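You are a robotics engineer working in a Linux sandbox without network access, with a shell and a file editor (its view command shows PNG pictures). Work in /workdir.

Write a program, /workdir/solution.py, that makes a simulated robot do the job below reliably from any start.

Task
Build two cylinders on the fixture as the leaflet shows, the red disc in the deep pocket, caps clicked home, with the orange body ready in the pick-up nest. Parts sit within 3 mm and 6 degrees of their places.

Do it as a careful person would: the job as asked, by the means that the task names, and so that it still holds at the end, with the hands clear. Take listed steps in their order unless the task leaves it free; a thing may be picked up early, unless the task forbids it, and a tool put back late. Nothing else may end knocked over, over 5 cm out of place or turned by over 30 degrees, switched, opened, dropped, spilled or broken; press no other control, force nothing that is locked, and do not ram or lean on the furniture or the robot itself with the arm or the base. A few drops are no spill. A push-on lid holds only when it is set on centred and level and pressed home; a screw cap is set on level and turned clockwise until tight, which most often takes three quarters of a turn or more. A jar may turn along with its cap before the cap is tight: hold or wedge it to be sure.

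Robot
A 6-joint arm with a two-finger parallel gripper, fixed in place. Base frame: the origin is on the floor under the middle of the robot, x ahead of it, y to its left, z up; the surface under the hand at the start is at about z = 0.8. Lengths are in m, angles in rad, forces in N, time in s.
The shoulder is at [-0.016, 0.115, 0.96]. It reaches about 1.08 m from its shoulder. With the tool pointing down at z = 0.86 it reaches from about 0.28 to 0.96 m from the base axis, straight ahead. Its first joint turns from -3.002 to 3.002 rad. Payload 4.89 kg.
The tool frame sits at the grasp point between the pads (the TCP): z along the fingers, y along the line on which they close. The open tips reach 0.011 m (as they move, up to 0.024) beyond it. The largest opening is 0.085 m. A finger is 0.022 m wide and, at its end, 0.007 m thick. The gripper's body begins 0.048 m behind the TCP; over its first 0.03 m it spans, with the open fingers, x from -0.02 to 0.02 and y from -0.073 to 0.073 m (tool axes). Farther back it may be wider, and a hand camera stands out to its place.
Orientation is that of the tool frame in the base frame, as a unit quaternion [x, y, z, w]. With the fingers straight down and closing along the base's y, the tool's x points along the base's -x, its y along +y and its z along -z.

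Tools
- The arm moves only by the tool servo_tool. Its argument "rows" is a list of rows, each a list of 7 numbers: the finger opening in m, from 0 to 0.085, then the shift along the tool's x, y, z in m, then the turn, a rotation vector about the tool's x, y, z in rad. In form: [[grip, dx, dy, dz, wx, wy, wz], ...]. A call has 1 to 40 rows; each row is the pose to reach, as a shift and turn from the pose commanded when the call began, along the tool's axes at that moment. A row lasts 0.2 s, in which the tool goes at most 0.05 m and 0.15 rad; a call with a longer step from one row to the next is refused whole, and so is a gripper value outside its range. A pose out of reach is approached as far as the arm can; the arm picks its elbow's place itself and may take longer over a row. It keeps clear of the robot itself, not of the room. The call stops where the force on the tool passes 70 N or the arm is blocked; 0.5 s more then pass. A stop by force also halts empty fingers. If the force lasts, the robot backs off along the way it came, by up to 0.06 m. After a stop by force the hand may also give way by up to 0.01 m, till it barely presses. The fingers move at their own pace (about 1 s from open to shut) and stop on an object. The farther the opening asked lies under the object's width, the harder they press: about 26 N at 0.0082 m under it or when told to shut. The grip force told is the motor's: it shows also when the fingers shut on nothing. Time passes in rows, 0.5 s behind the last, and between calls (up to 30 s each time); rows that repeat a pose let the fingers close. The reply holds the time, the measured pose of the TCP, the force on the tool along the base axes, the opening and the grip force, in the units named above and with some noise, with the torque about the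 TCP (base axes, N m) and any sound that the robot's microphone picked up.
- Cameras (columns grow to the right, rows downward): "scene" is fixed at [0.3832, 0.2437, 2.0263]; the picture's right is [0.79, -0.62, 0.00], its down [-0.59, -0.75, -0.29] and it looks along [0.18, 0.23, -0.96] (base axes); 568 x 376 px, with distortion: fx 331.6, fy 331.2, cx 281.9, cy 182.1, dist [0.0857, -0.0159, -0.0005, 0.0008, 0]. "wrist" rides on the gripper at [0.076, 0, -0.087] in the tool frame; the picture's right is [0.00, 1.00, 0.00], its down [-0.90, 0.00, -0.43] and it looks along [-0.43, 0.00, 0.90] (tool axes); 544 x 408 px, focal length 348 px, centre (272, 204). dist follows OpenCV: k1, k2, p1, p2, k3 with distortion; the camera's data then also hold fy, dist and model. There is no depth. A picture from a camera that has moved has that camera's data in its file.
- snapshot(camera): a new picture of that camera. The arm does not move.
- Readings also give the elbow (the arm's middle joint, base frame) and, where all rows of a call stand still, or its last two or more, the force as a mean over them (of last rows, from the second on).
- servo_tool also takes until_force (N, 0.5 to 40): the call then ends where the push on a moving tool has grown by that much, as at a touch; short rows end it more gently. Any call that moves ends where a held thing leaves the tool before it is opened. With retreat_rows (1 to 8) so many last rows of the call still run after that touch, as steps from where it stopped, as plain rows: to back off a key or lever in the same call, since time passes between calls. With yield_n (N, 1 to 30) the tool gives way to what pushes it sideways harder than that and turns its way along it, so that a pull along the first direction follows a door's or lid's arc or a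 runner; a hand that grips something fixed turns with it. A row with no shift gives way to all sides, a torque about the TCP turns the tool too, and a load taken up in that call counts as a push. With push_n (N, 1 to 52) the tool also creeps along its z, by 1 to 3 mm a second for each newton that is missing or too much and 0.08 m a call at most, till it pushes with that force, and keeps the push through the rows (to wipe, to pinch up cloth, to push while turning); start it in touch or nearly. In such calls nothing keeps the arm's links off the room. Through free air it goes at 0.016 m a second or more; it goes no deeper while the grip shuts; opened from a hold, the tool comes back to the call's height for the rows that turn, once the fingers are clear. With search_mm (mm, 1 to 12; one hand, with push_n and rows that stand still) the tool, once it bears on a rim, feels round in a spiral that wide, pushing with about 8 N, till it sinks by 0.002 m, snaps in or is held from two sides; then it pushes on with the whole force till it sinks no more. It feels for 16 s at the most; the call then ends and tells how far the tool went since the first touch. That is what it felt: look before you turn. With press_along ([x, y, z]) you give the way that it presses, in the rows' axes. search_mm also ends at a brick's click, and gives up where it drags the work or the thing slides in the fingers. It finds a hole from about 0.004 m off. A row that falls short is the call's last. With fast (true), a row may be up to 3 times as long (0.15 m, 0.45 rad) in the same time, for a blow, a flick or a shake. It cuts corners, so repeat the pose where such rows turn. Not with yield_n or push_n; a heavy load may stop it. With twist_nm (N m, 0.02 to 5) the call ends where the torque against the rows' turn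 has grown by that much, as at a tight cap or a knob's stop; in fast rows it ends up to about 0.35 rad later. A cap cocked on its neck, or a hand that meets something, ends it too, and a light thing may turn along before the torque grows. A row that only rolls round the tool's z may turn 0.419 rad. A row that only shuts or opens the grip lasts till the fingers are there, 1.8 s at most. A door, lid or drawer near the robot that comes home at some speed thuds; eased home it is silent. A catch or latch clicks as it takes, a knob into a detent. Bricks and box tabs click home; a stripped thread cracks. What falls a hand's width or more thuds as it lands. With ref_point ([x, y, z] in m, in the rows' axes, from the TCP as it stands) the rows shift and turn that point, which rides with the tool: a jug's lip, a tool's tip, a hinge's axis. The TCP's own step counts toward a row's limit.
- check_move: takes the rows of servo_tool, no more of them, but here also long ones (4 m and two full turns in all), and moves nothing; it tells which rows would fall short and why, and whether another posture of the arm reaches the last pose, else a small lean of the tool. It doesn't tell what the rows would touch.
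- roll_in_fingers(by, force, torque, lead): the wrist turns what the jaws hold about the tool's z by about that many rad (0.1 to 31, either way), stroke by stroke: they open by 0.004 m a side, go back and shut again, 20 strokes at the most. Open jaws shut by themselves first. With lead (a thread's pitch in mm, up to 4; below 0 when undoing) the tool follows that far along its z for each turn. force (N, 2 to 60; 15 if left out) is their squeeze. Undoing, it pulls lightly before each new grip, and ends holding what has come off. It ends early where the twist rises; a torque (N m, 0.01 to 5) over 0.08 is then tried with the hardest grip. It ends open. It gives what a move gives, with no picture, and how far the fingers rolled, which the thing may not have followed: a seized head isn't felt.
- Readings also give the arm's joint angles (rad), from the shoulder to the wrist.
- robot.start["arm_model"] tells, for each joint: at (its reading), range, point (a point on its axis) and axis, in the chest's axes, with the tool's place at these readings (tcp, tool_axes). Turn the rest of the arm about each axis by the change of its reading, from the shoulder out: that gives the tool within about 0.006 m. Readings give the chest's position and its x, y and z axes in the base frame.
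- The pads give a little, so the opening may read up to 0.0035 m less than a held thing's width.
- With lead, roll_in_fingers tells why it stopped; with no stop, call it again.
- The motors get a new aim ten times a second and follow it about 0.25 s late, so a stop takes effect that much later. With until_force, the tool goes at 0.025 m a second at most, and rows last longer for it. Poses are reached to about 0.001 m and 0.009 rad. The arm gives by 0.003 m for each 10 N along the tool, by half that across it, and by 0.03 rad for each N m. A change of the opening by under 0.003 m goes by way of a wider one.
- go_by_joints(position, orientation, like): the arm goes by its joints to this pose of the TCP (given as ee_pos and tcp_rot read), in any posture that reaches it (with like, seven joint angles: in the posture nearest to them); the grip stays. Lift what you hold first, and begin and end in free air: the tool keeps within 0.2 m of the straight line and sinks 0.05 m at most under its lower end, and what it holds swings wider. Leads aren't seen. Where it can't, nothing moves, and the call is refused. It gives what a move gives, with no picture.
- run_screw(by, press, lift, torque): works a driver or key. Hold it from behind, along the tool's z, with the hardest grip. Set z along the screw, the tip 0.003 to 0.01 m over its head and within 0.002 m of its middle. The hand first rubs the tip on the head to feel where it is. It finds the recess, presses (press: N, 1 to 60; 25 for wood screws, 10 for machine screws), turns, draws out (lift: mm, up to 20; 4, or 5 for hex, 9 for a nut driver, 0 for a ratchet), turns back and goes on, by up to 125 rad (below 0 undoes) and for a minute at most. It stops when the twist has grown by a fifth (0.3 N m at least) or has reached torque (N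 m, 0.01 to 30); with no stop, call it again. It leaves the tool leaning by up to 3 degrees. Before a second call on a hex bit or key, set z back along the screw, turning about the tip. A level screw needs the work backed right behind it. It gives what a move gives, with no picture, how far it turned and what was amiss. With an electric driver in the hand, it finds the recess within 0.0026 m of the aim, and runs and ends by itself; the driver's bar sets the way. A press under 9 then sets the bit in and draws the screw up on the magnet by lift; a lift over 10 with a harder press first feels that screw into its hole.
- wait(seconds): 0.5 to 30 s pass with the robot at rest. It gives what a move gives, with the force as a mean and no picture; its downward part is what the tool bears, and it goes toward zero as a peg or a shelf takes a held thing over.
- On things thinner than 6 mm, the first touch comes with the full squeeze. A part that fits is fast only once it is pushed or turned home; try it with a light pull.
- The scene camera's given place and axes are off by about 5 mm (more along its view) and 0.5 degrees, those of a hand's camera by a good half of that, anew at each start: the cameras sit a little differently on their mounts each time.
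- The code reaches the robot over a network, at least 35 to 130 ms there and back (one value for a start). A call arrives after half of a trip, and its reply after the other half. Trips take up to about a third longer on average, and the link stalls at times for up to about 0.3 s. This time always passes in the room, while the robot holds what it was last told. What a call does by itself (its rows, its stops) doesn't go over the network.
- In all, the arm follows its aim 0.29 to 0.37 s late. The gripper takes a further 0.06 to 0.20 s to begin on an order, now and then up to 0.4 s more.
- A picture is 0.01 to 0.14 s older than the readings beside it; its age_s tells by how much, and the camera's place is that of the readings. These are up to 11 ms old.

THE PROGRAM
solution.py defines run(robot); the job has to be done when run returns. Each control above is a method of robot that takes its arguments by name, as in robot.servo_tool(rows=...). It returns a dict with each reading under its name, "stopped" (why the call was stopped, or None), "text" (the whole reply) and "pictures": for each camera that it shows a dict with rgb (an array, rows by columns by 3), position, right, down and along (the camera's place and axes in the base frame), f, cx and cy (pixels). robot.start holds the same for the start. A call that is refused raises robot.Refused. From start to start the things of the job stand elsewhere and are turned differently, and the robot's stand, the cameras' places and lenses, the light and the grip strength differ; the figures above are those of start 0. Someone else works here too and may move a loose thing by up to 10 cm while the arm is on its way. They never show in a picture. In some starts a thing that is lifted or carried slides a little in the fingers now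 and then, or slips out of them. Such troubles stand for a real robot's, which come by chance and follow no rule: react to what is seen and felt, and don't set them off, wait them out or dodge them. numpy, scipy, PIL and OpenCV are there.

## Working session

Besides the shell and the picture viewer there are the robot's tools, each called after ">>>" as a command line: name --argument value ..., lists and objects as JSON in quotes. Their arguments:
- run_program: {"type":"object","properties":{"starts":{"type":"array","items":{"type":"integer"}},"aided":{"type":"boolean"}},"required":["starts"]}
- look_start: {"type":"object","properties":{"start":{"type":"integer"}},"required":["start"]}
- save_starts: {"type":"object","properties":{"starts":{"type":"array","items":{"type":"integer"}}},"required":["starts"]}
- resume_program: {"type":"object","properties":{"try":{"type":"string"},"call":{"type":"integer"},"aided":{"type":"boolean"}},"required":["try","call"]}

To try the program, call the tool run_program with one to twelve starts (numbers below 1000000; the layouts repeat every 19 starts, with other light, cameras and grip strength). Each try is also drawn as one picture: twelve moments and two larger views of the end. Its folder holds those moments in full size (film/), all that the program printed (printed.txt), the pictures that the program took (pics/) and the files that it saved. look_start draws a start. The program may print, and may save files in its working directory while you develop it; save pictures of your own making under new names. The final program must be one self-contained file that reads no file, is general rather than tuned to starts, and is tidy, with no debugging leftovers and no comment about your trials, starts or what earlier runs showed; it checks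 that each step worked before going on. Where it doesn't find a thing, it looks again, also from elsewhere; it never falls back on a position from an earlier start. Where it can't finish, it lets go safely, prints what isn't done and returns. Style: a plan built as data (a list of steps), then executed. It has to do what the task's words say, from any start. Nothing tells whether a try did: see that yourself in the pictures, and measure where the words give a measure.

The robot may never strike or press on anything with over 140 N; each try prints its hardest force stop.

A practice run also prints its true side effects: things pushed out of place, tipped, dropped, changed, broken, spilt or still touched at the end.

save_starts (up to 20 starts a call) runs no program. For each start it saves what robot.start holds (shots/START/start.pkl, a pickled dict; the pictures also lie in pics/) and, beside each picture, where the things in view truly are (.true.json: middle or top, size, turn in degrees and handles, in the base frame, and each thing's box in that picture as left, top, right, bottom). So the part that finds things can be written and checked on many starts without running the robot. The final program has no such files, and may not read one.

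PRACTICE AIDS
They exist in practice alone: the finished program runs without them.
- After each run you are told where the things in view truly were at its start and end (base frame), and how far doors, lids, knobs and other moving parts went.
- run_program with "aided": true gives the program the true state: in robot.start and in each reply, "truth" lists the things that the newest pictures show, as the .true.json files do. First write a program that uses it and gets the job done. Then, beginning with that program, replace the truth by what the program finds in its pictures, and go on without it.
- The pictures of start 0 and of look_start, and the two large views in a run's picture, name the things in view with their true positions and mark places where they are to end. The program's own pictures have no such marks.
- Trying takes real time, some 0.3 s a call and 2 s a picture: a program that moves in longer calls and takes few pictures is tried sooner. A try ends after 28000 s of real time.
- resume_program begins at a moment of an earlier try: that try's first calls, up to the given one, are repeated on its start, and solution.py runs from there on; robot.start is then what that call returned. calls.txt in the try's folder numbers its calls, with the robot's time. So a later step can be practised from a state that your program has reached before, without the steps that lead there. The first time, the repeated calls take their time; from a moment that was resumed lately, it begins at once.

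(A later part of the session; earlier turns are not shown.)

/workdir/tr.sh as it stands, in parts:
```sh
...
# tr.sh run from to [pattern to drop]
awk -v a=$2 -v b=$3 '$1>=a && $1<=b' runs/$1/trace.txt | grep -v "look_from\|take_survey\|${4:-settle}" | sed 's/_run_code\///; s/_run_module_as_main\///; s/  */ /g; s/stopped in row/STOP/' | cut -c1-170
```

>>> run_program --starts '[10,11,13,15]' --aided true

```text
start 10: the program ran to its end; ended at 1853 s after 949 calls; force stops 0; side effects: none; picture: runs/015_start10/film.png
truly, at the start (base frame, m): red disc part middle [0.753, 0.534, 0.839], turned -45.0 degrees; wide white piston middle [0.588, 0.429, 0.816], turned -45.0 degrees; copper spring middle [0.552, 0.465, 0.813], turned -45.0 degrees; green practice body middle [0.511, 0.506, 0.819], turned -45.0 degrees; orange practice body middle [0.795, 0.221, 0.819], turned -45.0 degrees; yellow practice cap middle [0.629, 0.388, 0.811], turned -45.0 degrees; yellow practice cap middle [0.678, 0.339, 0.811], turned -45.0 degrees
truly, at the end (base frame, m): red disc part middle [0.721, 0.569, 0.826], turned -42.0 degrees; wide white piston middle [0.714, 0.522, 0.809], turned -56.0 degrees; green practice body middle [0.754, 0.535, 0.839], turned -30.0 degrees; orange practice body middle [0.645, 0.669, 0.842], turned -74.0 degrees; yellow practice cap middle [0.721, 0.569, 0.841], turned -123.0 degrees; yellow practice cap middle [0.754, 0.535, 0.853], turned -91.0 degrees; practice parts rail middle [0.653, 0.363, 0.803], turned -45.0 degrees; spring feeder slide middle [0.88, 0.421, 0.826], slid to 0.0 (shut 0.0, open 0.066); end cap middle [1.042, 0.513, 0.936], turned -45.0 degrees
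truly, parts that move: upper coils slides from 0 (shut) to 8 (open) mm: 0 at the start, 0 to 0 on the way, 0 at the end; spring feeder slide slides from 0 (shut) to 66 (open) mm: 0 at the start, 0 to 0 on the way, 0 at the end; clamp knob turns from 0 (shut) to 180 (open) degrees: 0 at the start, 0 to 0 on the way, 0 at the end; slotted stop bar slides from 0 (shut) to 40 (open) mm: 0 at the start, 0 to 0 on the way, 0 at the end; cap pusher slides from 0 (shut) to 83 (open) mm: 0 at the start, 0 to 0 on the way, 0 at the end; height probe slides from 0 (shut) to 64 (open) mm: 0 at the start, 0 to 0 on the way, 0 at the end
Trouble: DROP wide white piston at [-75.  165.   82.6].
The wide white piston has fallen over and is stood up again.
Trouble: the fingers didn't close on the wide white piston as expected.
The wide white piston has fallen over and is stood up again.
Trouble: the fingers can't get at the wide white piston.
The wide white piston has fallen over and is stood up again.
Trouble: the fingers can't get at the wide white piston.
The wide white piston has fallen over and is stood up again.
Trouble: the fingers can't get at the wide white piston.
The wide white piston has fallen over and is stood up again.
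Trouble: the fingers didn't close on the wide white piston as expected.
The wide white piston has fallen over and is stood up again.
Trouble: the fingers can't get at the wide white piston.
FAILED wide white piston to the deep pocket
Trouble: DROP copper spring at [-75.  144.4  80.5].
Trouble: DROP yellow cap at [-75.  165.   74.5].
The yellow cap has fallen over and is stood up again.
Trouble: the fingers didn't close on the yellow cap as expected.
The yellow cap has fallen over and is stood up again.
Trouble: DROP green body at [-50.5 178.3  77.8].
Trouble: DROP narrow brass piston at [-50.2  20.6  96.3].
Trouble: DROP copper spring at [-50.1  41.2  95.5].
Trouble: DROP yellow cap at [-50.1  41.2  88.4].
The yellow cap has fallen over and is stood up again.
Trouble: the fingers didn't close on the yellow cap as expected.
The yellow cap has fallen over and is stood up again.
The yellow cap has fallen over and is stood up again.
Trouble: DROP orange body at [-75.   20.6 116.5].
The job is done.

start 11: the program ran to its end; ended at 304 s after 176 calls; force stops 0; side effects: none; picture: runs/015_start11/film.png
truly, at the start (base frame, m): red disc part middle [0.718, 0.428, 0.839], turned -45.0 degrees; wide white piston middle [0.552, 0.323, 0.816], turned -45.0 degrees; copper spring middle [0.525, 0.344, 0.813], turned 108.0 degrees; green practice body middle [0.476, 0.4, 0.819], turned -45.0 degrees; narrow brass piston middle [0.684, 0.192, 0.816], turned -45.0 degrees; copper spring middle [0.719, 0.156, 0.813], turned -45.0 degrees; orange practice body middle [0.76, 0.115, 0.819], turned -45.0 degrees; yellow practice cap middle [0.593, 0.282, 0.811], turned -45.0 degrees; yellow practice cap middle [0.643, 0.233, 0.811], turned -45.0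 degrees; upper coils middle [0.525, 0.344, 0.821], slid to 0.0 (shut 0.0, open 0.008); practice parts rail middle [0.618, 0.257, 0.803], turned -45.0 degrees; upper coils middle [0.719, 0.156, 0.821], slid to 0.0 (shut 0.0, open 0.008)
truly, at the end (base frame, m): red disc part middle [0.684, 0.462, 0.826], turned -45.0 degrees; wide white piston middle [0.685, 0.462, 0.825], turned -40.0 degrees; green practice body middle [0.476, 0.4, 0.819], turned -45.0 degrees; narrow brass piston middle [0.684, 0.192, 0.816], turned -45.0 degrees; copper spring middle [0.719, 0.156, 0.813], turned -45.0 degrees; orange practice body middle [0.76, 0.115, 0.819], turned -45.0 degrees; yellow practice cap middle [0.593, 0.282, 0.811], turned -45.0 degrees; yellow practice cap middle [0.643, 0.233, 0.811], turned -45.0 degrees; practice parts rail middle [0.618, 0.257, 0.803], turned -45.0 degrees; upper coils middle [0.719, 0.156, 0.821], slid to 0.0 (shut 0.0, open 0.008); upper coils middle [0.676, 0.422, 0.808], slid to -0.0 (shut 0.0, open 0.008); spring feeder slide middle [0.845, 0.315, 0.826], slid to 0.0 (shut 0.0, open 0.066); end cap middle [1.007, 0.407, 0.936], turned -45.0 degrees
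truly, parts that move: upper coils slides from 0 (shut) to 8 (open) mm: 0 at the start, 0 to 0 on the way, -0 at the end; spring feeder slide slides from 0 (shut) to 66 (open) mm: 0 at the start, 0 to 0 on the way, 0 at the end; clamp knob turns from 0 (shut) to 180 (open) degrees: 0 at the start, 0 to 0 on the way, 0 at the end; slotted stop bar slides from 0 (shut) to 40 (open) mm: 0 at the start, 0 to 0 on the way, 0 at the end; cap pusher slides from 0 (shut) to 83 (open) mm: 0 at the start, 0 to 0 on the way, 0 at the end; height probe slides from 0 (shut) to 64 (open) mm: 0 at the start, 0 to 0 on the way, 0 at the end
Trouble: DROP wide white piston at [-75.   21.2  82.6].
Trouble: DROP copper spring at [-75. 165.  82.].
Stopped: OpenCV(4.12.0) /io/opencv/modules/imgproc/src/imgwarp.cpp:1703: error: (-215:Assertion failed) !_map1.empty() in function 'remap'
.
Not done: copper spring to the deep pocket; yellow cap to the deep pocket; green body to the shallow pocket; narrow brass piston to the shallow pocket; copper spring to the shallow pocket; yellow cap to the shallow pocket; orange body to the pick-up nest.

start 13: the program ran to its end; ended at 839 s after 454 calls; force stops 0; side effects: none; picture: runs/015_start13/film.png
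truly, at the start (base frame, m): red disc part middle [0.824, 0.393, 0.839], turned -45.0 degrees; wide white piston middle [0.647, 0.297, 0.816], turned 116.0 degrees; green practice body middle [0.582, 0.364, 0.819], turned -45.0 degrees; narrow brass piston middle [0.79, 0.157, 0.816], turned -45.0 degrees; orange practice body middle [0.866, 0.08, 0.819], turned -45.0 degrees; yellow practice cap middle [0.699, 0.247, 0.811], turned -45.0 degrees; yellow practice cap middle [0.749, 0.198, 0.811], turned -45.0 degrees; practice parts rail middle [0.724, 0.222, 0.803], turned -45.0 degrees
truly, at the end (base frame, m): red disc part middle [0.791, 0.427, 0.826], turned -46.0 degrees; green practice body middle [0.735, 0.312, 0.818], turned -33.0 degrees; narrow brass piston middle [0.79, 0.157, 0.816], turned -45.0 degrees; copper spring middle [0.825, 0.121, 0.813], turned -45.0 degrees; orange practice body middle [0.866, 0.08, 0.819], turned -45.0 degrees; yellow practice cap middle [0.791, 0.427, 0.84], turned 0.0 degrees; yellow practice cap middle [0.749, 0.198, 0.811], turned -45.0 degrees; practice parts rail middle [0.724, 0.222, 0.803], turned -45.0 degrees; upper coils middle [0.825, 0.121, 0.821], slid to 0.0 (shut 0.0, open 0.008); spring feeder slide middle [0.951, 0.28, 0.826], slid to 0.0 (shut 0.0, open 0.066); end cap middle [1.113, 0.372, 0.936], turned -45.0 degrees; end cap middle [1.113, 0.372, 0.918], turned -45.0 degrees
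truly, parts that move: spring feeder slide slides from 0 (shut) to 66 (open) mm: 0 at the start, 0 to 0 on the way, 0 at the end; upper coils slides from 0 (shut) to 8 (open) mm: 0 at the start, 0 to 0 on the way, 0 at the end; clamp knob turns from 0 (shut) to 180 (open) degrees: 0 at the start, 0 to 0 on the way, 0 at the end; slotted stop bar slides from 0 (shut) to 40 (open) mm: 0 at the start, 0 to 0 on the way, 0 at the end; cap pusher slides from 0 (shut) to 83 (open) mm: 0 at the start, 0 to 0 on the way, 0 at the end; height probe slides from 0 (shut) to 64 (open) mm: 0 at the start, 0 to 0 on the way, 0 at the end
Trouble: DROP wide white piston at [-75.  144.4  82.4].
The wide white piston has fallen over and is stood up again.
Trouble: the fingers touched something above the wide white piston.
The wide white piston has fallen over and is stood up again.
Trouble: the fingers touched something above the wide white piston.
The wide white piston has fallen over and is stood up again.
Trouble: the fingers touched something above the wide white piston.
The wide white piston has fallen over and is stood up again.
Trouble: the fingers touched something above the wide white piston.
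The wide white piston has fallen over and is stood up again.
Trouble: the fingers touched something above the wide white piston.
The wide white piston has fallen over and is stood up again.
Trouble: the fingers touched something above the wide white piston.
FAILED wide white piston to the deep pocket
Trouble: DROP copper spring at [-75.  103.1  83.4].
Trouble: DROP yellow cap at [-75.  165.   75.8].
The yellow cap has fallen over and is stood up again.
Trouble: DROP green body at [-50.5 103.4  83.6].
Stopped: OpenCV(4.12.0) /io/opencv/modules/imgproc/src/imgwarp.cpp:1703: error: (-215:Assertion failed) !_map1.empty() in function 'remap'
.
Not done: green body to the shallow pocket; narrow brass piston to the shallow pocket; copper spring to the shallow pocket; yellow cap to the shallow pocket; orange body to the pick-up nest.

start 15: the program ran to its end; ended at 1754 s after 888 calls; force stops 0; side effects: none; picture: runs/015_start15/film.png
truly, at the start (base frame, m): red disc part middle [0.683, 0.393, 0.839], turned -45.0 degrees; wide white piston middle [0.517, 0.288, 0.816], turned -45.0 degrees; copper spring middle [0.482, 0.323, 0.813], turned -45.0 degrees; green practice body middle [0.441, 0.364, 0.819], turned -45.0 degrees; narrow brass piston middle [0.648, 0.156, 0.816], turned -45.0 degrees; copper spring middle [0.663, 0.121, 0.813], turned -27.0 degrees; orange practice body middle [0.725, 0.08, 0.819], turned -45.0 degrees; yellow practice cap middle [0.558, 0.247, 0.811], turned -45.0 degrees; yellow practice cap middle [0.607, 0.197, 0.811], turned -45.0 degrees; upper coils middle [0.482, 0.323, 0.821], slid to 0.0 (shut 0.0, open 0.008); practice parts rail middle [0.583, 0.222, 0.803], turned -45.0 degrees
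truly, at the end (base frame, m): red disc part middle [0.65, 0.428, 0.826], turned -46.0 degrees; green practice body middle [0.684, 0.392, 0.839], turned 1.0 degrees; orange practice body middle [0.574, 0.528, 0.842], turned -45.0 degrees; yellow practice cap middle [0.65, 0.428, 0.84], turned -126.0 degrees; yellow practice cap middle [0.684, 0.392, 0.853], turned -89.0 degrees; practice parts rail middle [0.583, 0.222, 0.803], turned -45.0 degrees; upper coils middle [0.818, 0.271, 0.929], slid to 0.0 (shut 0.0, open 0.008); spring feeder slide middle [0.809, 0.28, 0.826], slid to 0.0 (shut 0.0, open 0.066)
truly, parts that move: upper coils slides from 0 (shut) to 8 (open) mm: 0 at the start, 0 to 2.6 on the way, 0 at the end; spring feeder slide slides from 0 (shut) to 66 (open) mm: 0 at the start, 0 to 0 on the way, 0 at the end; clamp knob turns from 0 (shut) to 180 (open) degrees: 0 at the start, 0 to 0 on the way, 0 at the end; cap pusher slides from 0 (shut) to 83 (open) mm: 0 at the start, 0 to 0 on the way, 0 at the end; height probe slides from 0 (shut) to 64 (open) mm: 0 at the start, 0 to 0 on the way, 0 at the end; slotted stop bar slides from 0 (shut) to 40 (open) mm: 0 at the start, 0 to 0 on the way, 0 at the end
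Trouble: DROP wide white piston at [-75.  165.   83.3].
Trouble: the fingers didn't close on the wide white piston as expected.
The wide white piston has fallen over and is stood up again.
Trouble: the fingers touched something above the wide white piston.
The wide white piston has fallen over and is stood up again.
Trouble: the fingers touched something above the wide white piston.
The wide white piston has fallen over and is stood up again.
Trouble: the fingers touched something above the wide white piston.
The wide white piston has fallen over and is stood up again.
Trouble: the fingers touched something above the wide white piston.
The wide white piston has fallen over and is stood up again.
Trouble: the fingers touched something above the wide white piston.
FAILED wide white piston to the deep pocket
Trouble: DROP copper spring at [-75.  123.8  81.5].
Trouble: DROP yellow cap at [-75.  165.   74.7].
The yellow cap has slid in the fingers.
Trouble: DROP green body at [-50.5  82.5  79.3].
The green body has fallen over and is stood up again.
Trouble: DROP narrow brass piston at [-49.9 103.1  96.3].
The narrow brass piston has fallen over and is stood up again.
The narrow brass piston has fallen over and is stood up again.
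Trouble: DROP copper spring at [-50.  144.4  95.7].
Trouble: DROP yellow cap at [-50.4  41.2  88.8].
The yellow cap has fallen over and is stood up again.
The yellow cap has fallen over and is stood up again.
Trouble: DROP orange body at [-75.  144.4 117.8].
The job is done.
```

```bash
cd /workdir; grep -A22 Traceback runs/015_start11/trace.txt | grep -A1 "File" | grep -v "^--" | tail -14 | cut -c1-170; for s in 10 13 15; do echo == $s; awk '/DROP wide/,/FAILED/' runs/015_start$s/trace.txt | grep -v "look_from\|settle\|refine\|fit_any\|pick/travel\|locate\|fallen over" | sed 's/  */ /g; s/stopped in row/STOP/' | cut -c1-150 | head -28; done
```

```text
  File "solution.py", line 1301, in perform
    if action(step):
  File "solution.py", line 1281, in attempt
    part = self.parts[step] = self.locate(step)
  File "solution.py", line 1352, in h
    t=_tm.process_time(); r=g(*a,**k); t=_tm.process_time()-t; _w('   ',name,'->',_f(r),f'({t:.0f}s)' if t>2 else ''); return r
  File "solution.py", line 1031, in locate
    best = max(best, self.examine(step, place), key=lambda part: part.fit)
  File "solution.py", line 1352, in h
    t=_tm.process_time(); r=g(*a,**k); t=_tm.process_time()-t; _w('   ',name,'->',_f(r),f'({t:.0f}s)' if t>2 else ''); return r
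  File "solution.py", line 1071, in examine
    part = fit_any_pose(views, kind, place)
  File "solution.py", line 1352, in h
    t=_tm.process_time(); r=g(*a,**k); t=_tm.process_time()-t; _w('   ',name,'->',_f(r),f'({t:.0f}s)' if t>2 else ''); return r
== 10
74 >>> Trouble: DROP wide white piston at [-75. 165. 82.6].
76 travel/_go/go t 127.4 [-52.7 191.9 123.7] [0.3 0.3] F [ 0. -0.1 0.2] w 85.3 
78 travel/_go/go t 131.4 [-97.9 191.6 125.1] [90. 0.] F [-0.1 -0.2 0.1] w 85.3 
79 gleam_in_bore -> 0.00 
80 travel/_go/go t 133.4 [-56. 117.7 141.3] [90. 0.] F [-0.3 -0.5 -0.2] w 85.3 
82 travel/_go/go t 137.3 [-81.9 86.8 140.4] [179.7 -0. ] F [-0.1 0.1 0. ] w 85.3 
84 travel/_go/go t 141.3 [-72.5 182.1 139.7] [90.3 -0.1] F [ 0.3 -0. 0. ] w 85.3 
86 travel/_go/go t 143.5 [-207. 183.3 139. ] [90.3 -0.1] F [-0.3 0.3 0.1] w 85.3 
88 travel/_go/go t 147.5 [-206.2 182.4 139.8] [-0. -0.1] F [ 0.1 0.1 -0.3] w 85.3 
90 travel/_go/go t 149.8 [-60.2 174. 138.4] [-0. 0.] F [ 0.3 -0.1 -0.2] w 85.3 
92 travel/_go/go t 152.0 [-31.4 88.4 142.2] [-0. 0.] F [-0.2 -0.3 -0.3] w 85.3 
93 likely_places -> [[-70.1 154.5 20. ] [-54.1 202.5 32. ] [-34.1 210.5 4. ] [-62.1 174.5 52. ] [-42.1 174.5 12. ]] 
94 travel/_go/go t 154.1 [-70.1 153.8 125.3] [-0. 0.] F [ 0.2 0.6 -0.1] w 85.3 
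96 travel/_go/go t 158.0 [-69.5 154. 125.1] [90. -0.] F [0.1 0. 0. ] w 85.3 
98 travel/_go/go t 162.0 [-69.3 154. 124. ] [180.2 0.1] F [-0.1 -0.1 -0.2] w 85.3 
99 examine -> <wide w [-70.83, 154.34, 0.1] ax fit 0.43> (4s)
100 travel/_go/go t 167.4 [-53.4 201.9 123.8] [180.2 0. ] F [0.1 0. 0.4] w 85.3 
102 travel/_go/go t 171.4 [-53.5 202.1 124. ] [90.3 0. ] F [0. 0.2 0.2] w 85.3 
104 travel/_go/go t 175.4 [-53.4 202.2 124.3] [ 0.2 -0. ] F [-0.1 0.1 0.1] w 85.3 
105 examine -> <wide w [-49.22, 216.45, 32.49] ax [-0.0, -0.99, -0.13] fit 0.30> (3s)
106 travel/_go/go t 180.3 [-34.2 209.3 124.7] [0.2 0. ] F [-0.1 -0.3 0.4] w 85.3 
108 travel/_go/go t 184.3 [-34. 209.3 124.4] [90.1 0. ] F [-0.1 0.1 0.1] w 85.3 
110 travel/_go/go t 188.3 [-33.4 210. 124.7] [180.2 -0.1] F [0.2 0.1 0. ] w 85.3 
111 examine -> <wide w [-39.01, 204.46, 0.08] ax [0.34, 0.15, -0.93] fit 0.33> (4s)
112 travel/_go/go t 193.7 [-60.6 173.9 136.3] [180.1 -0.1] F [-0.3 -0.1 -0. ] w 85.3 
114 travel/_go/go t 197.7 [-61.9 174. 136.2] [90.3 -0.1] F [ 0.2 -0.1 0. ] w 85.3 
116 travel/_go/go t 201.6 [-61. 174.1 137.1] [0.2 0.1] F [-0.1 -0. 0.2] w 85.3 
117 examine -> <wide w [-70.72, 163.91, 43.38] ax [0.0, 1.0, 0.0] fit 0.31> (4s)
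== 13
83 >>> Trouble: DROP wide white piston at [-75. 144.4 82.4].
85 travel/_go/go t 138.9 [-53.2 191.3 125.5] [-0.1 -0.1] F [0.1 0.4 0.1] w 85.3 
87 travel/_go/go t 142.9 [-99.1 190.6 125.3] [89.9 -0.1] F [-0.2 -0.1 0.2] w 85.3 
88 gleam_in_bore -> 0.00 
89 travel/_go/go t 145.0 [-56.8 118.2 142.2] [90.4 -0. ] F [-0.2 -0.3 0.2] w 85.3 
91 travel/_go/go t 149.0 [-82.7 88.7 141.9] [180.1 -0. ] F [-0.2 -0.2 0.1] w 85.3 
93 travel/_go/go t 153.0 [-75.3 182.8 142.3] [90.1 0.1] F [0.1 0.4 0. ] w 85.3 
95 travel/_go/go t 155.3 [-210.8 183.8 142.8] [90.1 0.1] F [-0.1 0.2 0.1] w 85.3 
97 travel/_go/go t 159.3 [-208.8 183.9 140.7] [0.3 0.1] F [ 0.1 0.2 -0.3] w 85.3 
99 travel/_go/go t 161.8 [-62.2 176.5 137. ] [0.3 0.1] F [ 0.5 -0.3 -0.1] w 85.3 
101 travel/_go/go t 163.8 [-33. 91.5 139.2] [0.3 0.1] F [-0.1 -0.4 -0.3] w 85.3 
102 likely_places -> [[-64. 123.3 36. ] [-52. 131.3 4. ] [-72. 111.3 68. ] [-52. 203.3 32. ] [-232. 215.3 60. ]] 
103 travel/_go/go t 165.7 [-65. 124. 125.7] [0.3 0.1] F [-0.1 0.4 -0.1] w 85.3 
105 travel/_go/go t 169.7 [-64.5 123.5 125.2] [90.1 0.1] F [0.1 0. 0.1] w 85.3 
107 travel/_go/go t 173.7 [-63.5 122.8 125.9] [180.1 0. ] F [-0.1 -0.1 -0. ] w 85.3 
108 examine -> <wide w [-65.29, 121.99, 39.5] ax [0.0, 0.0, -1.0] fit 0.85> (4s)
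108 plan_grasp -> <grasp [-65.3 122. 47. ] [0. 0.] op 32 w 20 sure False cost 14.8> 
109 travel/_go/go t 183.4 [-65.9 122. 125.9] [27.6 -0.1] F [ 0.1 -0.5 -0.9] w 32.1 
110 travel/_go/go t 185.9 [-64.7 123.7 70.9] [ 0.3 -0.1] F [ 0.2 -0.2 -0.3] w 32.1 
116 look _perform2/pick/confirm [-65.9 122.3 71.6] | wide whi [-65.4 121.5 44.2] t0
117 pick/lower/shift t 194.4 [-65.8 121.8 58.4] [ 0.3 -0.1] F [ 0.3 0.5 -0.4] w 32.1 STOP 6: the force on 
117 >>> Trouble: the fingers touched something above the wide white piston.
119 travel/_go/go t 200.2 [ -3.4 18.5 261.8] [90.1 -0.1] F [-0.2 -0.2 0.1] w 85.3 
121 travel/_go/go t 202.7 [-59.6 118.4 143.8] [90.1 -0.1] F [ 0.2 0.4 -0.2] w 85.3 
123 travel/_go/go t 206.7 [-83.3 89.6 138.4] [179.9 -0.1] F [ 0.2 -0.1 -0.1] w 85.3 
125 travel/_go/go t 210.7 [-75.4 183.3 140.9] [90.1 0.1] F [0. 0.1 0.4] w 85.3 
127 travel/_go/go t 214.8 [-63.1 173.2 139.7] [ 0.1 -0.2] F [ 0.1 0.3 -0.1] w 85.3 
129 travel/_go/go t 216.8 [-33.5 91. 141.9] [ 0.1 -0.2] F [-0.2 -0.5 0.1] w 85.3 
== 15
83 >>> Trouble: DROP wide white piston at [-75. 165. 83.3].
85 travel/_go/go t 144.6 [-53.4 193.9 125.9] [0.1 0. ] F [ 0.2 -0.3 0.1] w 84.9 
87 travel/_go/go t 148.7 [-98.1 191.2 125.2] [90. 0.1] F [-0.1 -0.1 -0.2] w 84.9 
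88 gleam_in_bore -> 0.00 
89 travel/_go/go t 150.9 [-61.9 116. 138. ] [90. 0.1] F [-0.2 -0.6 -0.1] w 84.9 
91 travel/_go/go t 155.1 [-83. 87.8 141.8] [180.5 0. ] F [0.1 0.2 0.1] w 84.9 
93 travel/_go/go t 159.2 [-75. 183.5 141.4] [90.4 0.2] F [ 0.2 0.3 -0.1] w 84.9 
95 travel/_go/go t 161.6 [-210.8 183.3 142.2] [90.4 0.2] F [-0.2 0.4 0.3] w 84.9 
97 travel/_go/go t 165.8 [-208.8 183.2 140.1] [0.1 0.3] F [ 0. -0.2 0.1] w 84.9 
99 travel/_go/go t 168.4 [-61.2 176.6 142.3] [0.1 0.3] F [ 0.1 -0.5 0.2] w 84.9 
101 travel/_go/go t 170.8 [-31.7 93. 139. ] [0.1 0.3] F [-0.3 -0.3 0. ] w 84.9 
102 likely_places -> [[-229.9 208.2 48. ] [-77.9 152.2 20. ] [-217.9 220.2 4. ] [-121.9 208.2 32. ] [-193.9 256.2 16. ]] 
103 travel/_go/go t 173.8 [-230.7 209.4 131.8] [ 0.1 -0. ] F [-0.2 0.4 0.1] w 84.9 
105 travel/_go/go t 178.0 [-229.9 208.5 133.7] [90. 0.] F [-0.1 -0.2 -0.1] w 84.9 
107 travel/_go/go t 182.2 [-230.2 208.7 133.5] [180. 0.] F [ 0.2 0.2 -0.1] w 84.9 
108 examine -> <wide w [-237.93, 223.92, 42.76] ax [0.73, -0.58, -0.36] fit 0.37> (4s)
109 travel/_go/go t 188.2 [-77. 151.5 125. ] [180. 0.] F [-0. -0.3 -0.2] w 84.9 
111 travel/_go/go t 192.4 [-78.2 151.6 125.1] [89.9 0. ] F [-0.3 -0.2 0. ] w 84.9 
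113 travel/_go/go t 196.6 [-77. 151.9 125.9] [-0.1 -0. ] F [-0.1 0.1 -0.1] w 84.9 
114 examine -> <wide w [-76.75, 152.72, 0.66] ax fit 0.43> (4s)
115 travel/_go/go t 202.6 [-217.7 208.6 124.5] [-0.1 -0. ] F [-0.4 0.4 -0. ] w 84.9 
117 travel/_go/go t 206.8 [-218.7 210.7 125.8] [89.8 0. ] F [-0.2 0.3 -0.2] w 84.9 
119 travel/_go/go t 210.9 [-217.9 211.6 125. ] [179.8 0. ] F [ 0.1 0.2 -0.2] w 84.9 
120 examine -> <wide w [-212.05, 234.51, 13.01] ax [-0.51, -0.81, -0.28] fit 0.35> (4s)
121 travel/_go/go t 216.8 [-122.4 208. 124.1] [179.8 0. ] F [ 0.4 -0.3 0.1] w 84.9 
123 travel/_go/go t 220.9 [-122.9 208.9 125.2] [90. -0.1] F [-0. 0.2 -0.1] w 84.9 
125 travel/_go/go t 225.1 [-121.9 208.8 124.1] [ 0.1 -0. ] F [-0. -0.2 -0.1] w 84.9 
126 examine -> <wide w [-118.94, 221.3, 20.44] ax [0.03, -1.0, -0.03] fit 0.35> (4s)
```

```bash
cd /workdir && wc -l src/*.py && cat mk.sh && cat src/a_data.py src/b_see.py
```

```text
  150 src/a_data.py
  326 src/b_see.py
  183 src/c_find.py
  134 src/d_arm.py
  113 src/e_grasp.py
  421 src/f_job.py
 1327 total
#!/bin/bash
# mk.sh [dev [extra.py]]
cd /workdir; cat src/*.py > final.py
if [ "$1" = dev ]; then cat final.py hooks.py $2 > solution.py; else cp final.py solution.py; fi
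python -m py_compile solution.py && wc -l final.py
"""Builds two practice cylinders on the fixture and puts the orange body in the pick-up nest.

Lengths are in mm and angles in degrees. Unless said otherwise, places are given in the station's
frame: x along the parts rail from the green body to the orange one, y from the rail toward the
fixture, z up from the table. That frame is found anew from the pictures at every start.
"""

from dataclasses import dataclass, field, replace
from functools import cached_property
from itertools import combinations, product

import cv2
import numpy as np
from scipy.optimize import least_squares
from scipy.spatial.transform import Rotation

AXES = np.eye(3)
LEVEL, UP = AXES[:2], AXES[2]


# ---------------------------------------------------------------- the parts and the station

@dataclass(frozen=True)
class Kind:
    """A sort of part: its shape from the foot up, its colour and where it is held."""

    name: str
    stack: tuple        # its cylinders, as radius, bottom and top; the last one is gripped
    pinch: float        # height of the fingertips above its foot
    tint: tuple         # weights of red, green and blue that make it stand out
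    hue: tuple = ()     # middle, half width and least saturation; empty for white
    rings: tuple = ()   # further circles seen from above, as radius and height
    gleam: tuple = ()   # in a bore: the height of its top, a bright radius there and the dark ones beside it

    @property
    def height(self):
        return self.stack[-1][2]

    @property
    def width(self):
        return 2 * self.stack[-1][0]

    @property
    def radius(self):
        return max(cylinder[0] for cylinder in self.stack)

    def resembles(self, other):
        """Whether the two kinds are near in colour."""
        return bool(self.hue and other.hue) and abs(self.hue[0] - other.hue[0]) < 30


RED = Kind("red disc", ((20, 0, 25),), 18, (1, -1, 0), (-1, 11, 0.27), rings=((16, 25), (10.5, 21)))
GREEN = Kind("green body", ((20, 0, 25),), 12, (-1, 1, 0), (133, 24, 0.2), rings=((16, 25), (8.5, 21)))
ORANGE = Kind("orange body", ((20, 0, 25),), 13, (1, 0, -1), (24, 11, 0.3), rings=((16, 25), (10.5, 21)))
WHITE = Kind("wide white piston", ((10, 0, 3), (4, 3, 19)), 11, (0.3, 0.4, 0.3), gleam=(21, 2.8, 5.3))
BRASS = Kind("narrow brass piston", ((8, 0, 3), (4, 3, 19)), 11, (1, 0, -1), (42, 12, 0.2), gleam=(21, 2.8, 5.3))
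SPRING = Kind("copper spring", ((7.7, 0, 22),), 9.5, (1, 0, -1), (22, 13, 0.2), gleam=(26.5, 7, 5, 9))
CAP = Kind("yellow cap", ((15.7, 0, 4), (20, 4, 9)), 4.5, (0, 1, -1), (49, 11, 0.27), rings=((4.1, 9),))
RECESS = 4


@dataclass(frozen=True)
class Site:
    """A place for a body: the middle of its floor, the height of its rim and the hand's yaw there."""

    name: str
    floor: tuple
    rim: float
    yaw: float = 0


DEEP = Site("deep pocket", (-98.2, 191.8, 14), 30)
SHALLOW = Site("shallow pocket", (-50.5, 191.7, 27), 30)
NEST = Site("pick-up nest", (-222.5, 209.6, 29.4), 38.3, -45)


@dataclass(frozen=True)
class Step:
    action: str
    kind: Kind
    home: tuple     # where the station's layout has the part, which is where the looking begins
    site: Site

    def __str__(self):
        return f"{self.kind.name} to the {self.site.name}"


PLAN = [
    Step("seat", RED, SHALLOW.floor, DEEP),
    Step("insert", WHITE, (-93, 0, 7), DEEP),
    Step("insert", SPRING, (-143, 0, 7), DEEP),
    Step("close", CAP, (-35, 0, 7), DEEP),
    Step("seat", GREEN, (-201, 0, 7), SHALLOW),
    Step("insert", BRASS, (93, 0, 7), SHALLOW),
    Step("insert", SPRING, (143, 0, 7), SHALLOW),
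    Step("close", CAP, (35, 0, 7), SHALLOW),
    Step("seat", ORANGE, (201, 0, 7), NEST),
]
LANDMARKS = [step for step in PLAN if step.action != "insert"]

# Edges seen from above: lines, circles (x, y, radius) and their height.
FIXTURE_OUTLINE = ([[(-129, 166.3), (-8.2, 166.3), (-8.2, 217.6), (-129, 217.6), (-129, 166.3)]], [(-98.2, 191.9, 23.3)], 30)
NEST_OUTLINE = ([[(-237, 186.7), (-215, 170.4), (-183.4, 213.3), (-205, 229.3)],
                 [(-243, 197), (-231, 188.1), (-209, 187.4), (-198.4, 202.6), (-204.9, 223.4), (-217, 232.3)]], [], 38.3)

# What the hand has to keep clear of: x from, x to, y from, y to, top.
HARDWARE = {
    "parts rail": (-235, 235, -23, 23, 7),
    "left mounting rail, front": (-450, -14, 47, 52, 7.5),
    "left mounting rail, back": (-450, -14, 77, 82, 7.5),
    "right mounting rail": (62, 450, 47, 82, 7.5),
    "valve plate": (-193, -112, 31, 78, 16),
    "valves": (-180, -130, 34, 72, 30),
    "left terminals": (-310, -215, 36, 110, 32),
    "left plug and cable": (-400, -275, 45, 92, 82),
    "right terminals": (85, 182, 35, 110, 32),
    "right plug": (92, 115, 45, 92, 55),
    "cable gland": (5, 37, 58, 90, 8),
    "duct": (-450, 450, 110, 143, 35),
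    "fixture": (-129, -8, 166, 218, 30),
    "pin": (-23, -11, 170, 181, 38),
    "nest": (-255, -183, 170, 245, 38),
    "slide": (-330, -255, 215, 320, 90),
    "upper slide": (-450, -330, 270, 450, 220),
    "sensor": (-110, -25, 250, 295, 62),
    "ejector": (45, 110, 158, 220, 50),
    "magazine": (100, 220, 158, 270, 130),
    "spring tube": (120, 156, 182, 218, 330),
    "left trays": (-700, -470, -60, 300, 50),
    "right trays": (440, 700, -60, 300, 50),
}
LEADS = {
    "valve lead": (-135, -104, 72, 100, 22),
    "cable": (13, 115, 66, 88, 82),
    "hoses": (-185, -130, 68, 160, 72),
    "hoses by the fixture": (-152, -132, 143, 225, 15),
}
GATE = (-75, -45)           # the stretch of x where the duct is crossed, between the hoses and the cable
BARE_TABLE = (-60, -115)    # where a part is stood up again
TRAVEL_HEIGHT = 125
TABLE_HEIGHT = 800          # roughly, in the robot's base frame

# Poses of the hand for pictures: place, yaw and pitch.
OVERVIEW = ((0, 20, 260), 90)
SURVEY = [
    OVERVIEW, ((170, -40, 240), 90), ((60, 0, 190), 0), ((0, -20, 130), 0), ((-70, 0, 125), 0, 25), ((-170, -40, 240), 90),
    ((-60, 0, 190), 180), ((70, 0, 125), 180, 25), ((-45, -10, 125), 180), ((0, 50, 125), 90), ((-55, 120, 140), 90),
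    ((-80, 90, 140), 180), ((-70, 185, 140), 90), ((-205, 185, 140), 90), ((-205, 185, 140), 0), ((-60, 175, 140), 0),
    ((-30, 90, 140), 0), ((-55, 70, 140), -70),
]

# ---------------------------------------------------------------- geometry

def turn(axis, degrees):
    """The rotation matrix for a turn about an axis."""
    return Rotation.from_rotvec(np.radians(degrees) * unit(axis)).as_matrix()


def unit(vectors):
    vectors = np.asarray(vectors, float)
    return vectors / np.maximum(np.linalg.norm(vectors, axis=-1, keepdims=True), 1e-9)


def across(axis):
    """Two unit vectors at right angles to the axis and to each other."""
    first = unit(np.cross(axis, UP if abs(axis[2]) < 0.9 else (1, 0, 0)))
    return first, np.cross(axis, first)


def apart(a, b):
    """The level distance between two places."""
    return float(np.hypot(a[0] - b[0], a[1] - b[1]))


def grid(reach, step, *directions):
    """All shifts up to the reach, in such steps, along the given directions."""
    ticks = np.arange(-round(reach / step), round(reach / step) + 1) * step
    return np.array(list(product(ticks, repeat=len(directions)))) @ np.array(directions, float)


def fingertip(opening):
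    """How far the fingertips reach beyond the TCP at this opening."""
    return np.sqrt(54.6 ** 2 - (opening / 2 - 7) ** 2) - 30.5


@dataclass(frozen=True)
class Pose:
    place: np.ndarray
    axes: np.ndarray

    def outward(self, points):
        """Points given in this pose's own axes, in the frame that the pose is given in."""
        return np.asarray(points, float) @ self.axes.T + self.place

    def inward(self, points):
        return (np.asarray(points, float) - self.place) @ self.axes

    def seen_from(self, frame):
        return Pose(frame.inward(self.place), frame.axes.T @ self.axes)

    def carrying(self, pose):
        return Pose(self.outward(pose.place), self.axes @ pose.axes)

    def shifted(self, shift):
        return Pose(self.place + shift, self.axes)


def hand(place, yaw, pitch=0):
    """A pose of the tool. At yaw 0 the fingers close along y; a pitch above 0 lifts the hand camera."""
    return Pose(np.array(place, float), turn(UP, yaw) @ np.diag([-1, 1, -1]) @ turn((0, 1, 0), pitch))


def hand_angles(pose):
    """The yaw, within the wrist's range, and the pitch of a pose of the tool."""
    yaw = np.degrees(np.arctan2(-pose.axes[0, 1], pose.axes[1, 1]))
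    return (yaw + 120) % 360 - 120, np.degrees(np.arctan2(pose.axes[2, 0], -pose.axes[2, 2]))


@dataclass(frozen=True)
class Part:
    """A part as it was seen: the middle of its foot, its axis and how well it fitted (0 to 1)."""

    kind: Kind
    foot: np.ndarray
    axis: np.ndarray = field(default_factory=UP.copy)
    fit: float = 0.0

    def at(self, height):
        return self.foot + height * self.axis

    @property
    def middle(self):
        return self.at(self.kind.height / 2)

    @property
    def tilt(self):
        return float(np.degrees(np.arccos(np.clip(self.axis[2], -1, 1))))

    @cached_property
    def rims(self):
        """Points on the rims of its cylinders."""
        return np.concatenate([circle(self.at(height), radius, self.axis, 3)[0]
                               for radius, *ends in self.kind.stack for height in ends])

    def turned(self, axis):
        """The part turned about its middle to this axis."""
        return Part(self.kind, self.middle - self.kind.height / 2 * unit(axis), unit(axis), self.fit)

    def seen_from(self, frame):
        return Part(self.kind, frame.inward(self.foot), self.axis @ frame.axes, self.fit)

    def carried_by(self, frame):
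        return Part(self.kind, frame.outward(self.foot), frame.axes @ self.axis, self.fit)


# ---------------------------------------------------------------- seeing

class View:
    """A picture, freed of distortion and colour cast, with the pose of its camera."""

    def __init__(self, picture, frame, mount=np.zeros(6), tool=None, opening=None):
        left, _, right = np.linalg.svd(np.array([picture[k] for k in ("right", "down", "along")]).T)
        self.told = Pose(1000 * np.array(picture["position"]), left @ right)
        self.focal = np.array([picture["f"], picture.get("fy", picture["f"])])
        self.centre = np.array([picture["cx"], picture["cy"]])
        self.tool, self.opening, self.maps = tool, opening, {}
        self.set_camera(frame, mount)
        rgb = np.ascontiguousarray(picture["rgb"][..., :3])
        if np.any(picture.get("dist", 0)):
            lens = np.array([[self.focal[0], 0, self.centre[0]], [0, self.focal[1], self.centre[1]], [0, 0, 1]])
            rgb = cv2.undistort(rgb, lens, np.array(picture["dist"], float))
        rgb = rgb.astype(np.float32)
        self.glare = np.clip((rgb.max(2) - 235) / 15, 0, 1)
        lit = rgb[(rgb.min(2) > 50) & (self.glare == 0)][::16]
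        cast = np.median(lit / lit.mean(1, keepdims=True), 0) if len(lit) else np.ones(3)
        self.rgb = cv2.GaussianBlur((rgb / cast).astype(np.float32), (0, 0), 0.6)

    def set_camera(self, frame, mount):
        """Places the camera in a frame, corrected by a shift and a turn along its own axes."""
        self.frame = frame
        self.camera = self.told.carrying(Pose(mount[:3], Rotation.from_rotvec(mount[3:]).as_matrix())).seen_from(frame)

    def pixels(self, points):
        local = self.camera.inward(points)
        return local[..., :2] / np.maximum(local[..., 2:], 1) * self.focal + self.centre

    def ray(self, pixel):
        return unit(self.camera.axes @ np.append((pixel - self.centre) / self.focal, 1))

    def on_level(self, pixel, z):
        ray = self.ray(pixel)
        return self.camera.place + ray * (z - self.camera.place[2]) / min(ray[2], -1e-3)

    @cached_property
    def free(self):
        """1 where the picture isn't covered by the fingers."""
        free = np.ones(self.rgb.shape[:2], np.uint8)
        if self.tool is not None:
            half, tip = self.opening / 2, fingertip(self.opening)
            finger = [(12, half - 0.5, tip + 1), (12, half + 9.5, tip + 1), (12, half - 0.5, tip - 38),
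                      (15, half + 24, tip - 38), (21, half + 2, tip - 62), (21, half + 70, tip - 62)]
            for side in (1, -1):
                corners = [(front * x, side * y, z) for x, y, z in finger for front in (1, -1)]
                hull = cv2.convexHull(self.pixels(self.frame.inward(self.tool.outward(corners))).astype(np.int32))
                cv2.fillConvexPoly(free, hull, 0)
        return cv2.erode(free, np.ones((5, 5)), borderValue=0).astype(np.float32)

    def shows(self, part, share=0.8):
        """Whether at least that share of a part's outline is in the picture and clear of the fingers."""
        if self.camera.inward(part.middle)[2] < 40:
            return False
        points = part_edges(self, part)[0]
        return sample(self.free, self.pixels(points[None])).mean() >= share

    def tinted(self, tint):
        if tint not in self.maps:
            self.maps[tint] = self.rgb @ np.array(tint, np.float32)
        return self.maps[tint]

    def coloured(self, kind):
        """How well each pixel has the colour of this kind of part, from 0 to 1."""
        if kind.hue not in self.maps:
            hue, saturation, value = cv2.split(cv2.cvtColor(self.rgb, cv2.COLOR_RGB2HSV))
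            if kind.hue:
                middle, spread, least = kind.hue
                off = np.abs((hue - middle - 5 * self.glare + 180) % 360 - 180) - 8 * self.glare
                tests = (spread - off) / 4 + 0.5, (saturation - least * (1 - self.glare / 2)) / 0.15, (saturation * value - 8) / 10
            else:
                tests = (0.3 - saturation) / 0.1, (value - 70) / 40
            self.maps[kind.hue] = np.clip(tests, 0, 1).prod(0)
        return self.maps[kind.hue]

    def outside(self, parts, border):
        """1 where the picture is clear of these parts by a border of about half so many pixels."""
        mask = np.ones(self.rgb.shape[:2], np.uint8)
        for part in parts:
            if self.camera.inward(part.middle)[2] > 40:
                cv2.fillConvexPoly(mask, cv2.convexHull(self.pixels(part.rims).round().astype(np.int32)), 0)
        return cv2.erode(mask, np.ones((border, border))).astype(np.float32)

    def coloured_apart_from(self, kind, parts):
        """The kind's colour, without those of the parts that could be taken for this kind."""
        return self.coloured(kind) * self.outside([part for part in parts if kind.resembles(part.kind)], 5)

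    def blobs(self, kind, z):
        """Patches of the kind's colour, as places at the height z, with their diameters."""
        mask = cv2.morphologyEx((self.coloured(kind) > 0.5).astype(np.uint8), cv2.MORPH_CLOSE, np.ones((3, 3)))
        _, _, stats, middles = cv2.connectedComponentsWithStats(mask)
        found = []
        for area, middle in zip(stats[1:, 4], middles[1:]):
            if area >= 6:
                place = self.on_level(middle, z)
                found.append((place, 2 * np.sqrt(area / np.pi) * self.camera.inward(place)[2] / self.focal[0]))
        return found

    def steps(self, image, points, normals, reach):
        """The image's fall across edges through these points, and where that could be seen."""
        pixels, shift = self.pixels(points), reach * normals
        return sample(image, pixels - shift) - sample(image, pixels + shift), sample(self.free, pixels)

    def normals(self, points, tangents):
        along = unit(self.pixels(points + 0.1 * tangents) - self.pixels(points))
        return np.stack([along[:, 1], -along[:, 0]], 1)


def sample(image, pixels):
    return cv2.remap(image, pixels.astype(np.float32), None, cv2.INTER_LINEAR, borderMode=cv2.BORDER_REPLICATE)


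def circle(middle, radius, axis=UP, spacing=1.5):
    """Points round a circle, with the outward direction at each."""
    angles = np.linspace(0, 2 * np.pi, max(20, int(2 * np.pi * radius / spacing)), endpoint=False)
    first, second = across(axis)
    outward = np.outer(np.cos(angles), first) + np.outer(np.sin(angles), second)
    return middle + radius * outward, outward


def meets_cylinder(eye, points, part, cylinder, beyond):
    """Whether the sight lines to the points pass through a cylinder of the part, before or beyond them."""
    radius, bottom, top = cylinder
    depths = np.arange(0.7, 45, 0.7) * (1 if beyond else -1)
    local = points[:, None] + unit(points - eye)[:, None] * depths[:, None] - part.foot
    height = local @ part.axis
    inside = (height > bottom) & (height < top) & ((local ** 2).sum(2) - height ** 2 < radius ** 2)
    return inside.any(1)


def part_edges(view, part, lowest=-np.inf):
    """The edges of a part seen in a view: points, outward normals in the picture, and which are outline."""
    eye, axis, stack = view.camera.place, part.axis, part.kind.stack
    rise = (eye - part.foot) @ axis
    aside = eye - part.at(rise)
    pieces = []
    for cylinder in stack:
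        radius, bottom, top = cylinder
        own = []
        for height, face_seen in ((top, rise > top), (bottom, rise < bottom)):
            points, outward = circle(part.at(height), radius, axis)
            wall_seen = outward @ aside > radius
            seen = wall_seen | face_seen
            own.append((points[seen], np.cross(axis, outward[seen]), outward[seen], (wall_seen != face_seen)[seen]))
        distance = np.linalg.norm(aside)
        if distance > radius:
            spacing = 1.5 * np.linalg.norm(eye - part.foot) / distance
            heights = np.arange(bottom + spacing / 2, top, spacing)
            for side in (1, -1):
                outward = turn(axis, side * np.degrees(np.arccos(radius / distance))) @ unit(aside)
                ones = np.ones((len(heights), 1))
                own.append((part.foot + np.outer(heights, axis) + radius * outward, ones * axis, ones * outward, ones[:, 0] > 0))
        points, tangents, outward, outline = (np.concatenate(column) for column in zip(*own))
        seen = np.ones(len(points), bool)
        for other in stack:
            if other is not cylinder:
                seen &= ~meets_cylinder(eye, points, part, other, False)
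                outline &= ~meets_cylinder(eye, points, part, other, True)
        pieces.append((points[seen], tangents[seen], outward[seen], outline[seen]))
    if rise > part.kind.height:
        for radius, height in part.kind.rings:
            points, outward = circle(part.at(height), radius, axis)
            pieces.append((points, np.cross(axis, outward), outward, np.zeros(len(points), bool)))
    points, tangents, outward, outline = (np.concatenate(column) for column in zip(*pieces))
    normals = view.normals(points, tangents)
    normals *= np.sign(((view.pixels(points + outward) - view.pixels(points)) * normals).sum(1, keepdims=True))
    keep = points[:, 2] > lowest
    return points[keep], normals[keep], outline[keep]


def seen_mean(values, seen):
    """The mean over the edge points in sight; it fades where under half of them are."""
    return (values * seen).sum(-1) / np.maximum(seen.sum(-1), 0.5 * max(seen.shape[-1], 1))


def outline_score(view, kind, points, normals, outline):
    """How well the outline parts the kind's colour from its surroundings, for each set of points."""
    if not kind.hue:
        return edge_score(view, kind, points, normals, outline, 1.3)
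    fall, seen = view.steps(view.coloured(kind), points[:, outline], normals[outline], 2.2)
    return seen_mean(fall, seen)


def line_score(view, tint, points, normals, reach, weights=1):
    """How much more the tint changes across the edges than along them, for each set of points."""
    fall, seen = view.steps(view.tinted(tint), points, normals, reach)
    along = view.steps(view.tinted(tint), points, normals[:, ::-1] * (1, -1), reach)[0]
    value = np.where(fall < 0, weights, 1) * (np.abs(fall) - np.abs(along))
    return seen_mean(value / (np.abs(value) + 8), seen)


def edge_score(view, kind, points, normals, outline, reach=0.8):
    """How sharply the kind's tint changes across its edges, for each set of points."""
    if not kind.hue:
        return line_score(view, kind.tint, points, normals, reach, np.where(outline, 0.6, 1))
    fall, seen = view.steps(view.tinted(kind.tint), points, normals, reach)
    value = np.where(outline, fall, 0.7 * np.abs(fall))
    return seen_mean(value / np.sqrt(np.abs(value) + 10), seen)


def best_shift(views, part, shifts, score, lowest=-np.inf):
    total = 0
    for view in views:
        points, normals, outline = part_edges(view, part, lowest)
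        total = total + score(view, part.kind, points + shifts[:, None], normals, outline)
    best = int(np.argmax(total))
    return replace(part, foot=part.foot + shifts[best], fit=float(total[best]) / len(views))


def scan(views, guess, reach, lowest=-np.inf):
    """The best fit for a part that stands like the guess, at its height and within the reach."""
    return best_shift(views, guess, grid(reach, 1, *LEVEL), outline_score, lowest)


def refine(views, part, directions=LEVEL, lowest=-np.inf, steps=(0.6, 0.3, 0.1)):
    """Shifts a part along the directions until its edges lie on those in the pictures."""
    for step in steps:
        part = best_shift(views, part, grid(3 * step, step, *directions), edge_score, lowest)
    return best_shift(views, part, np.zeros((1, 3)), outline_score, lowest)
```

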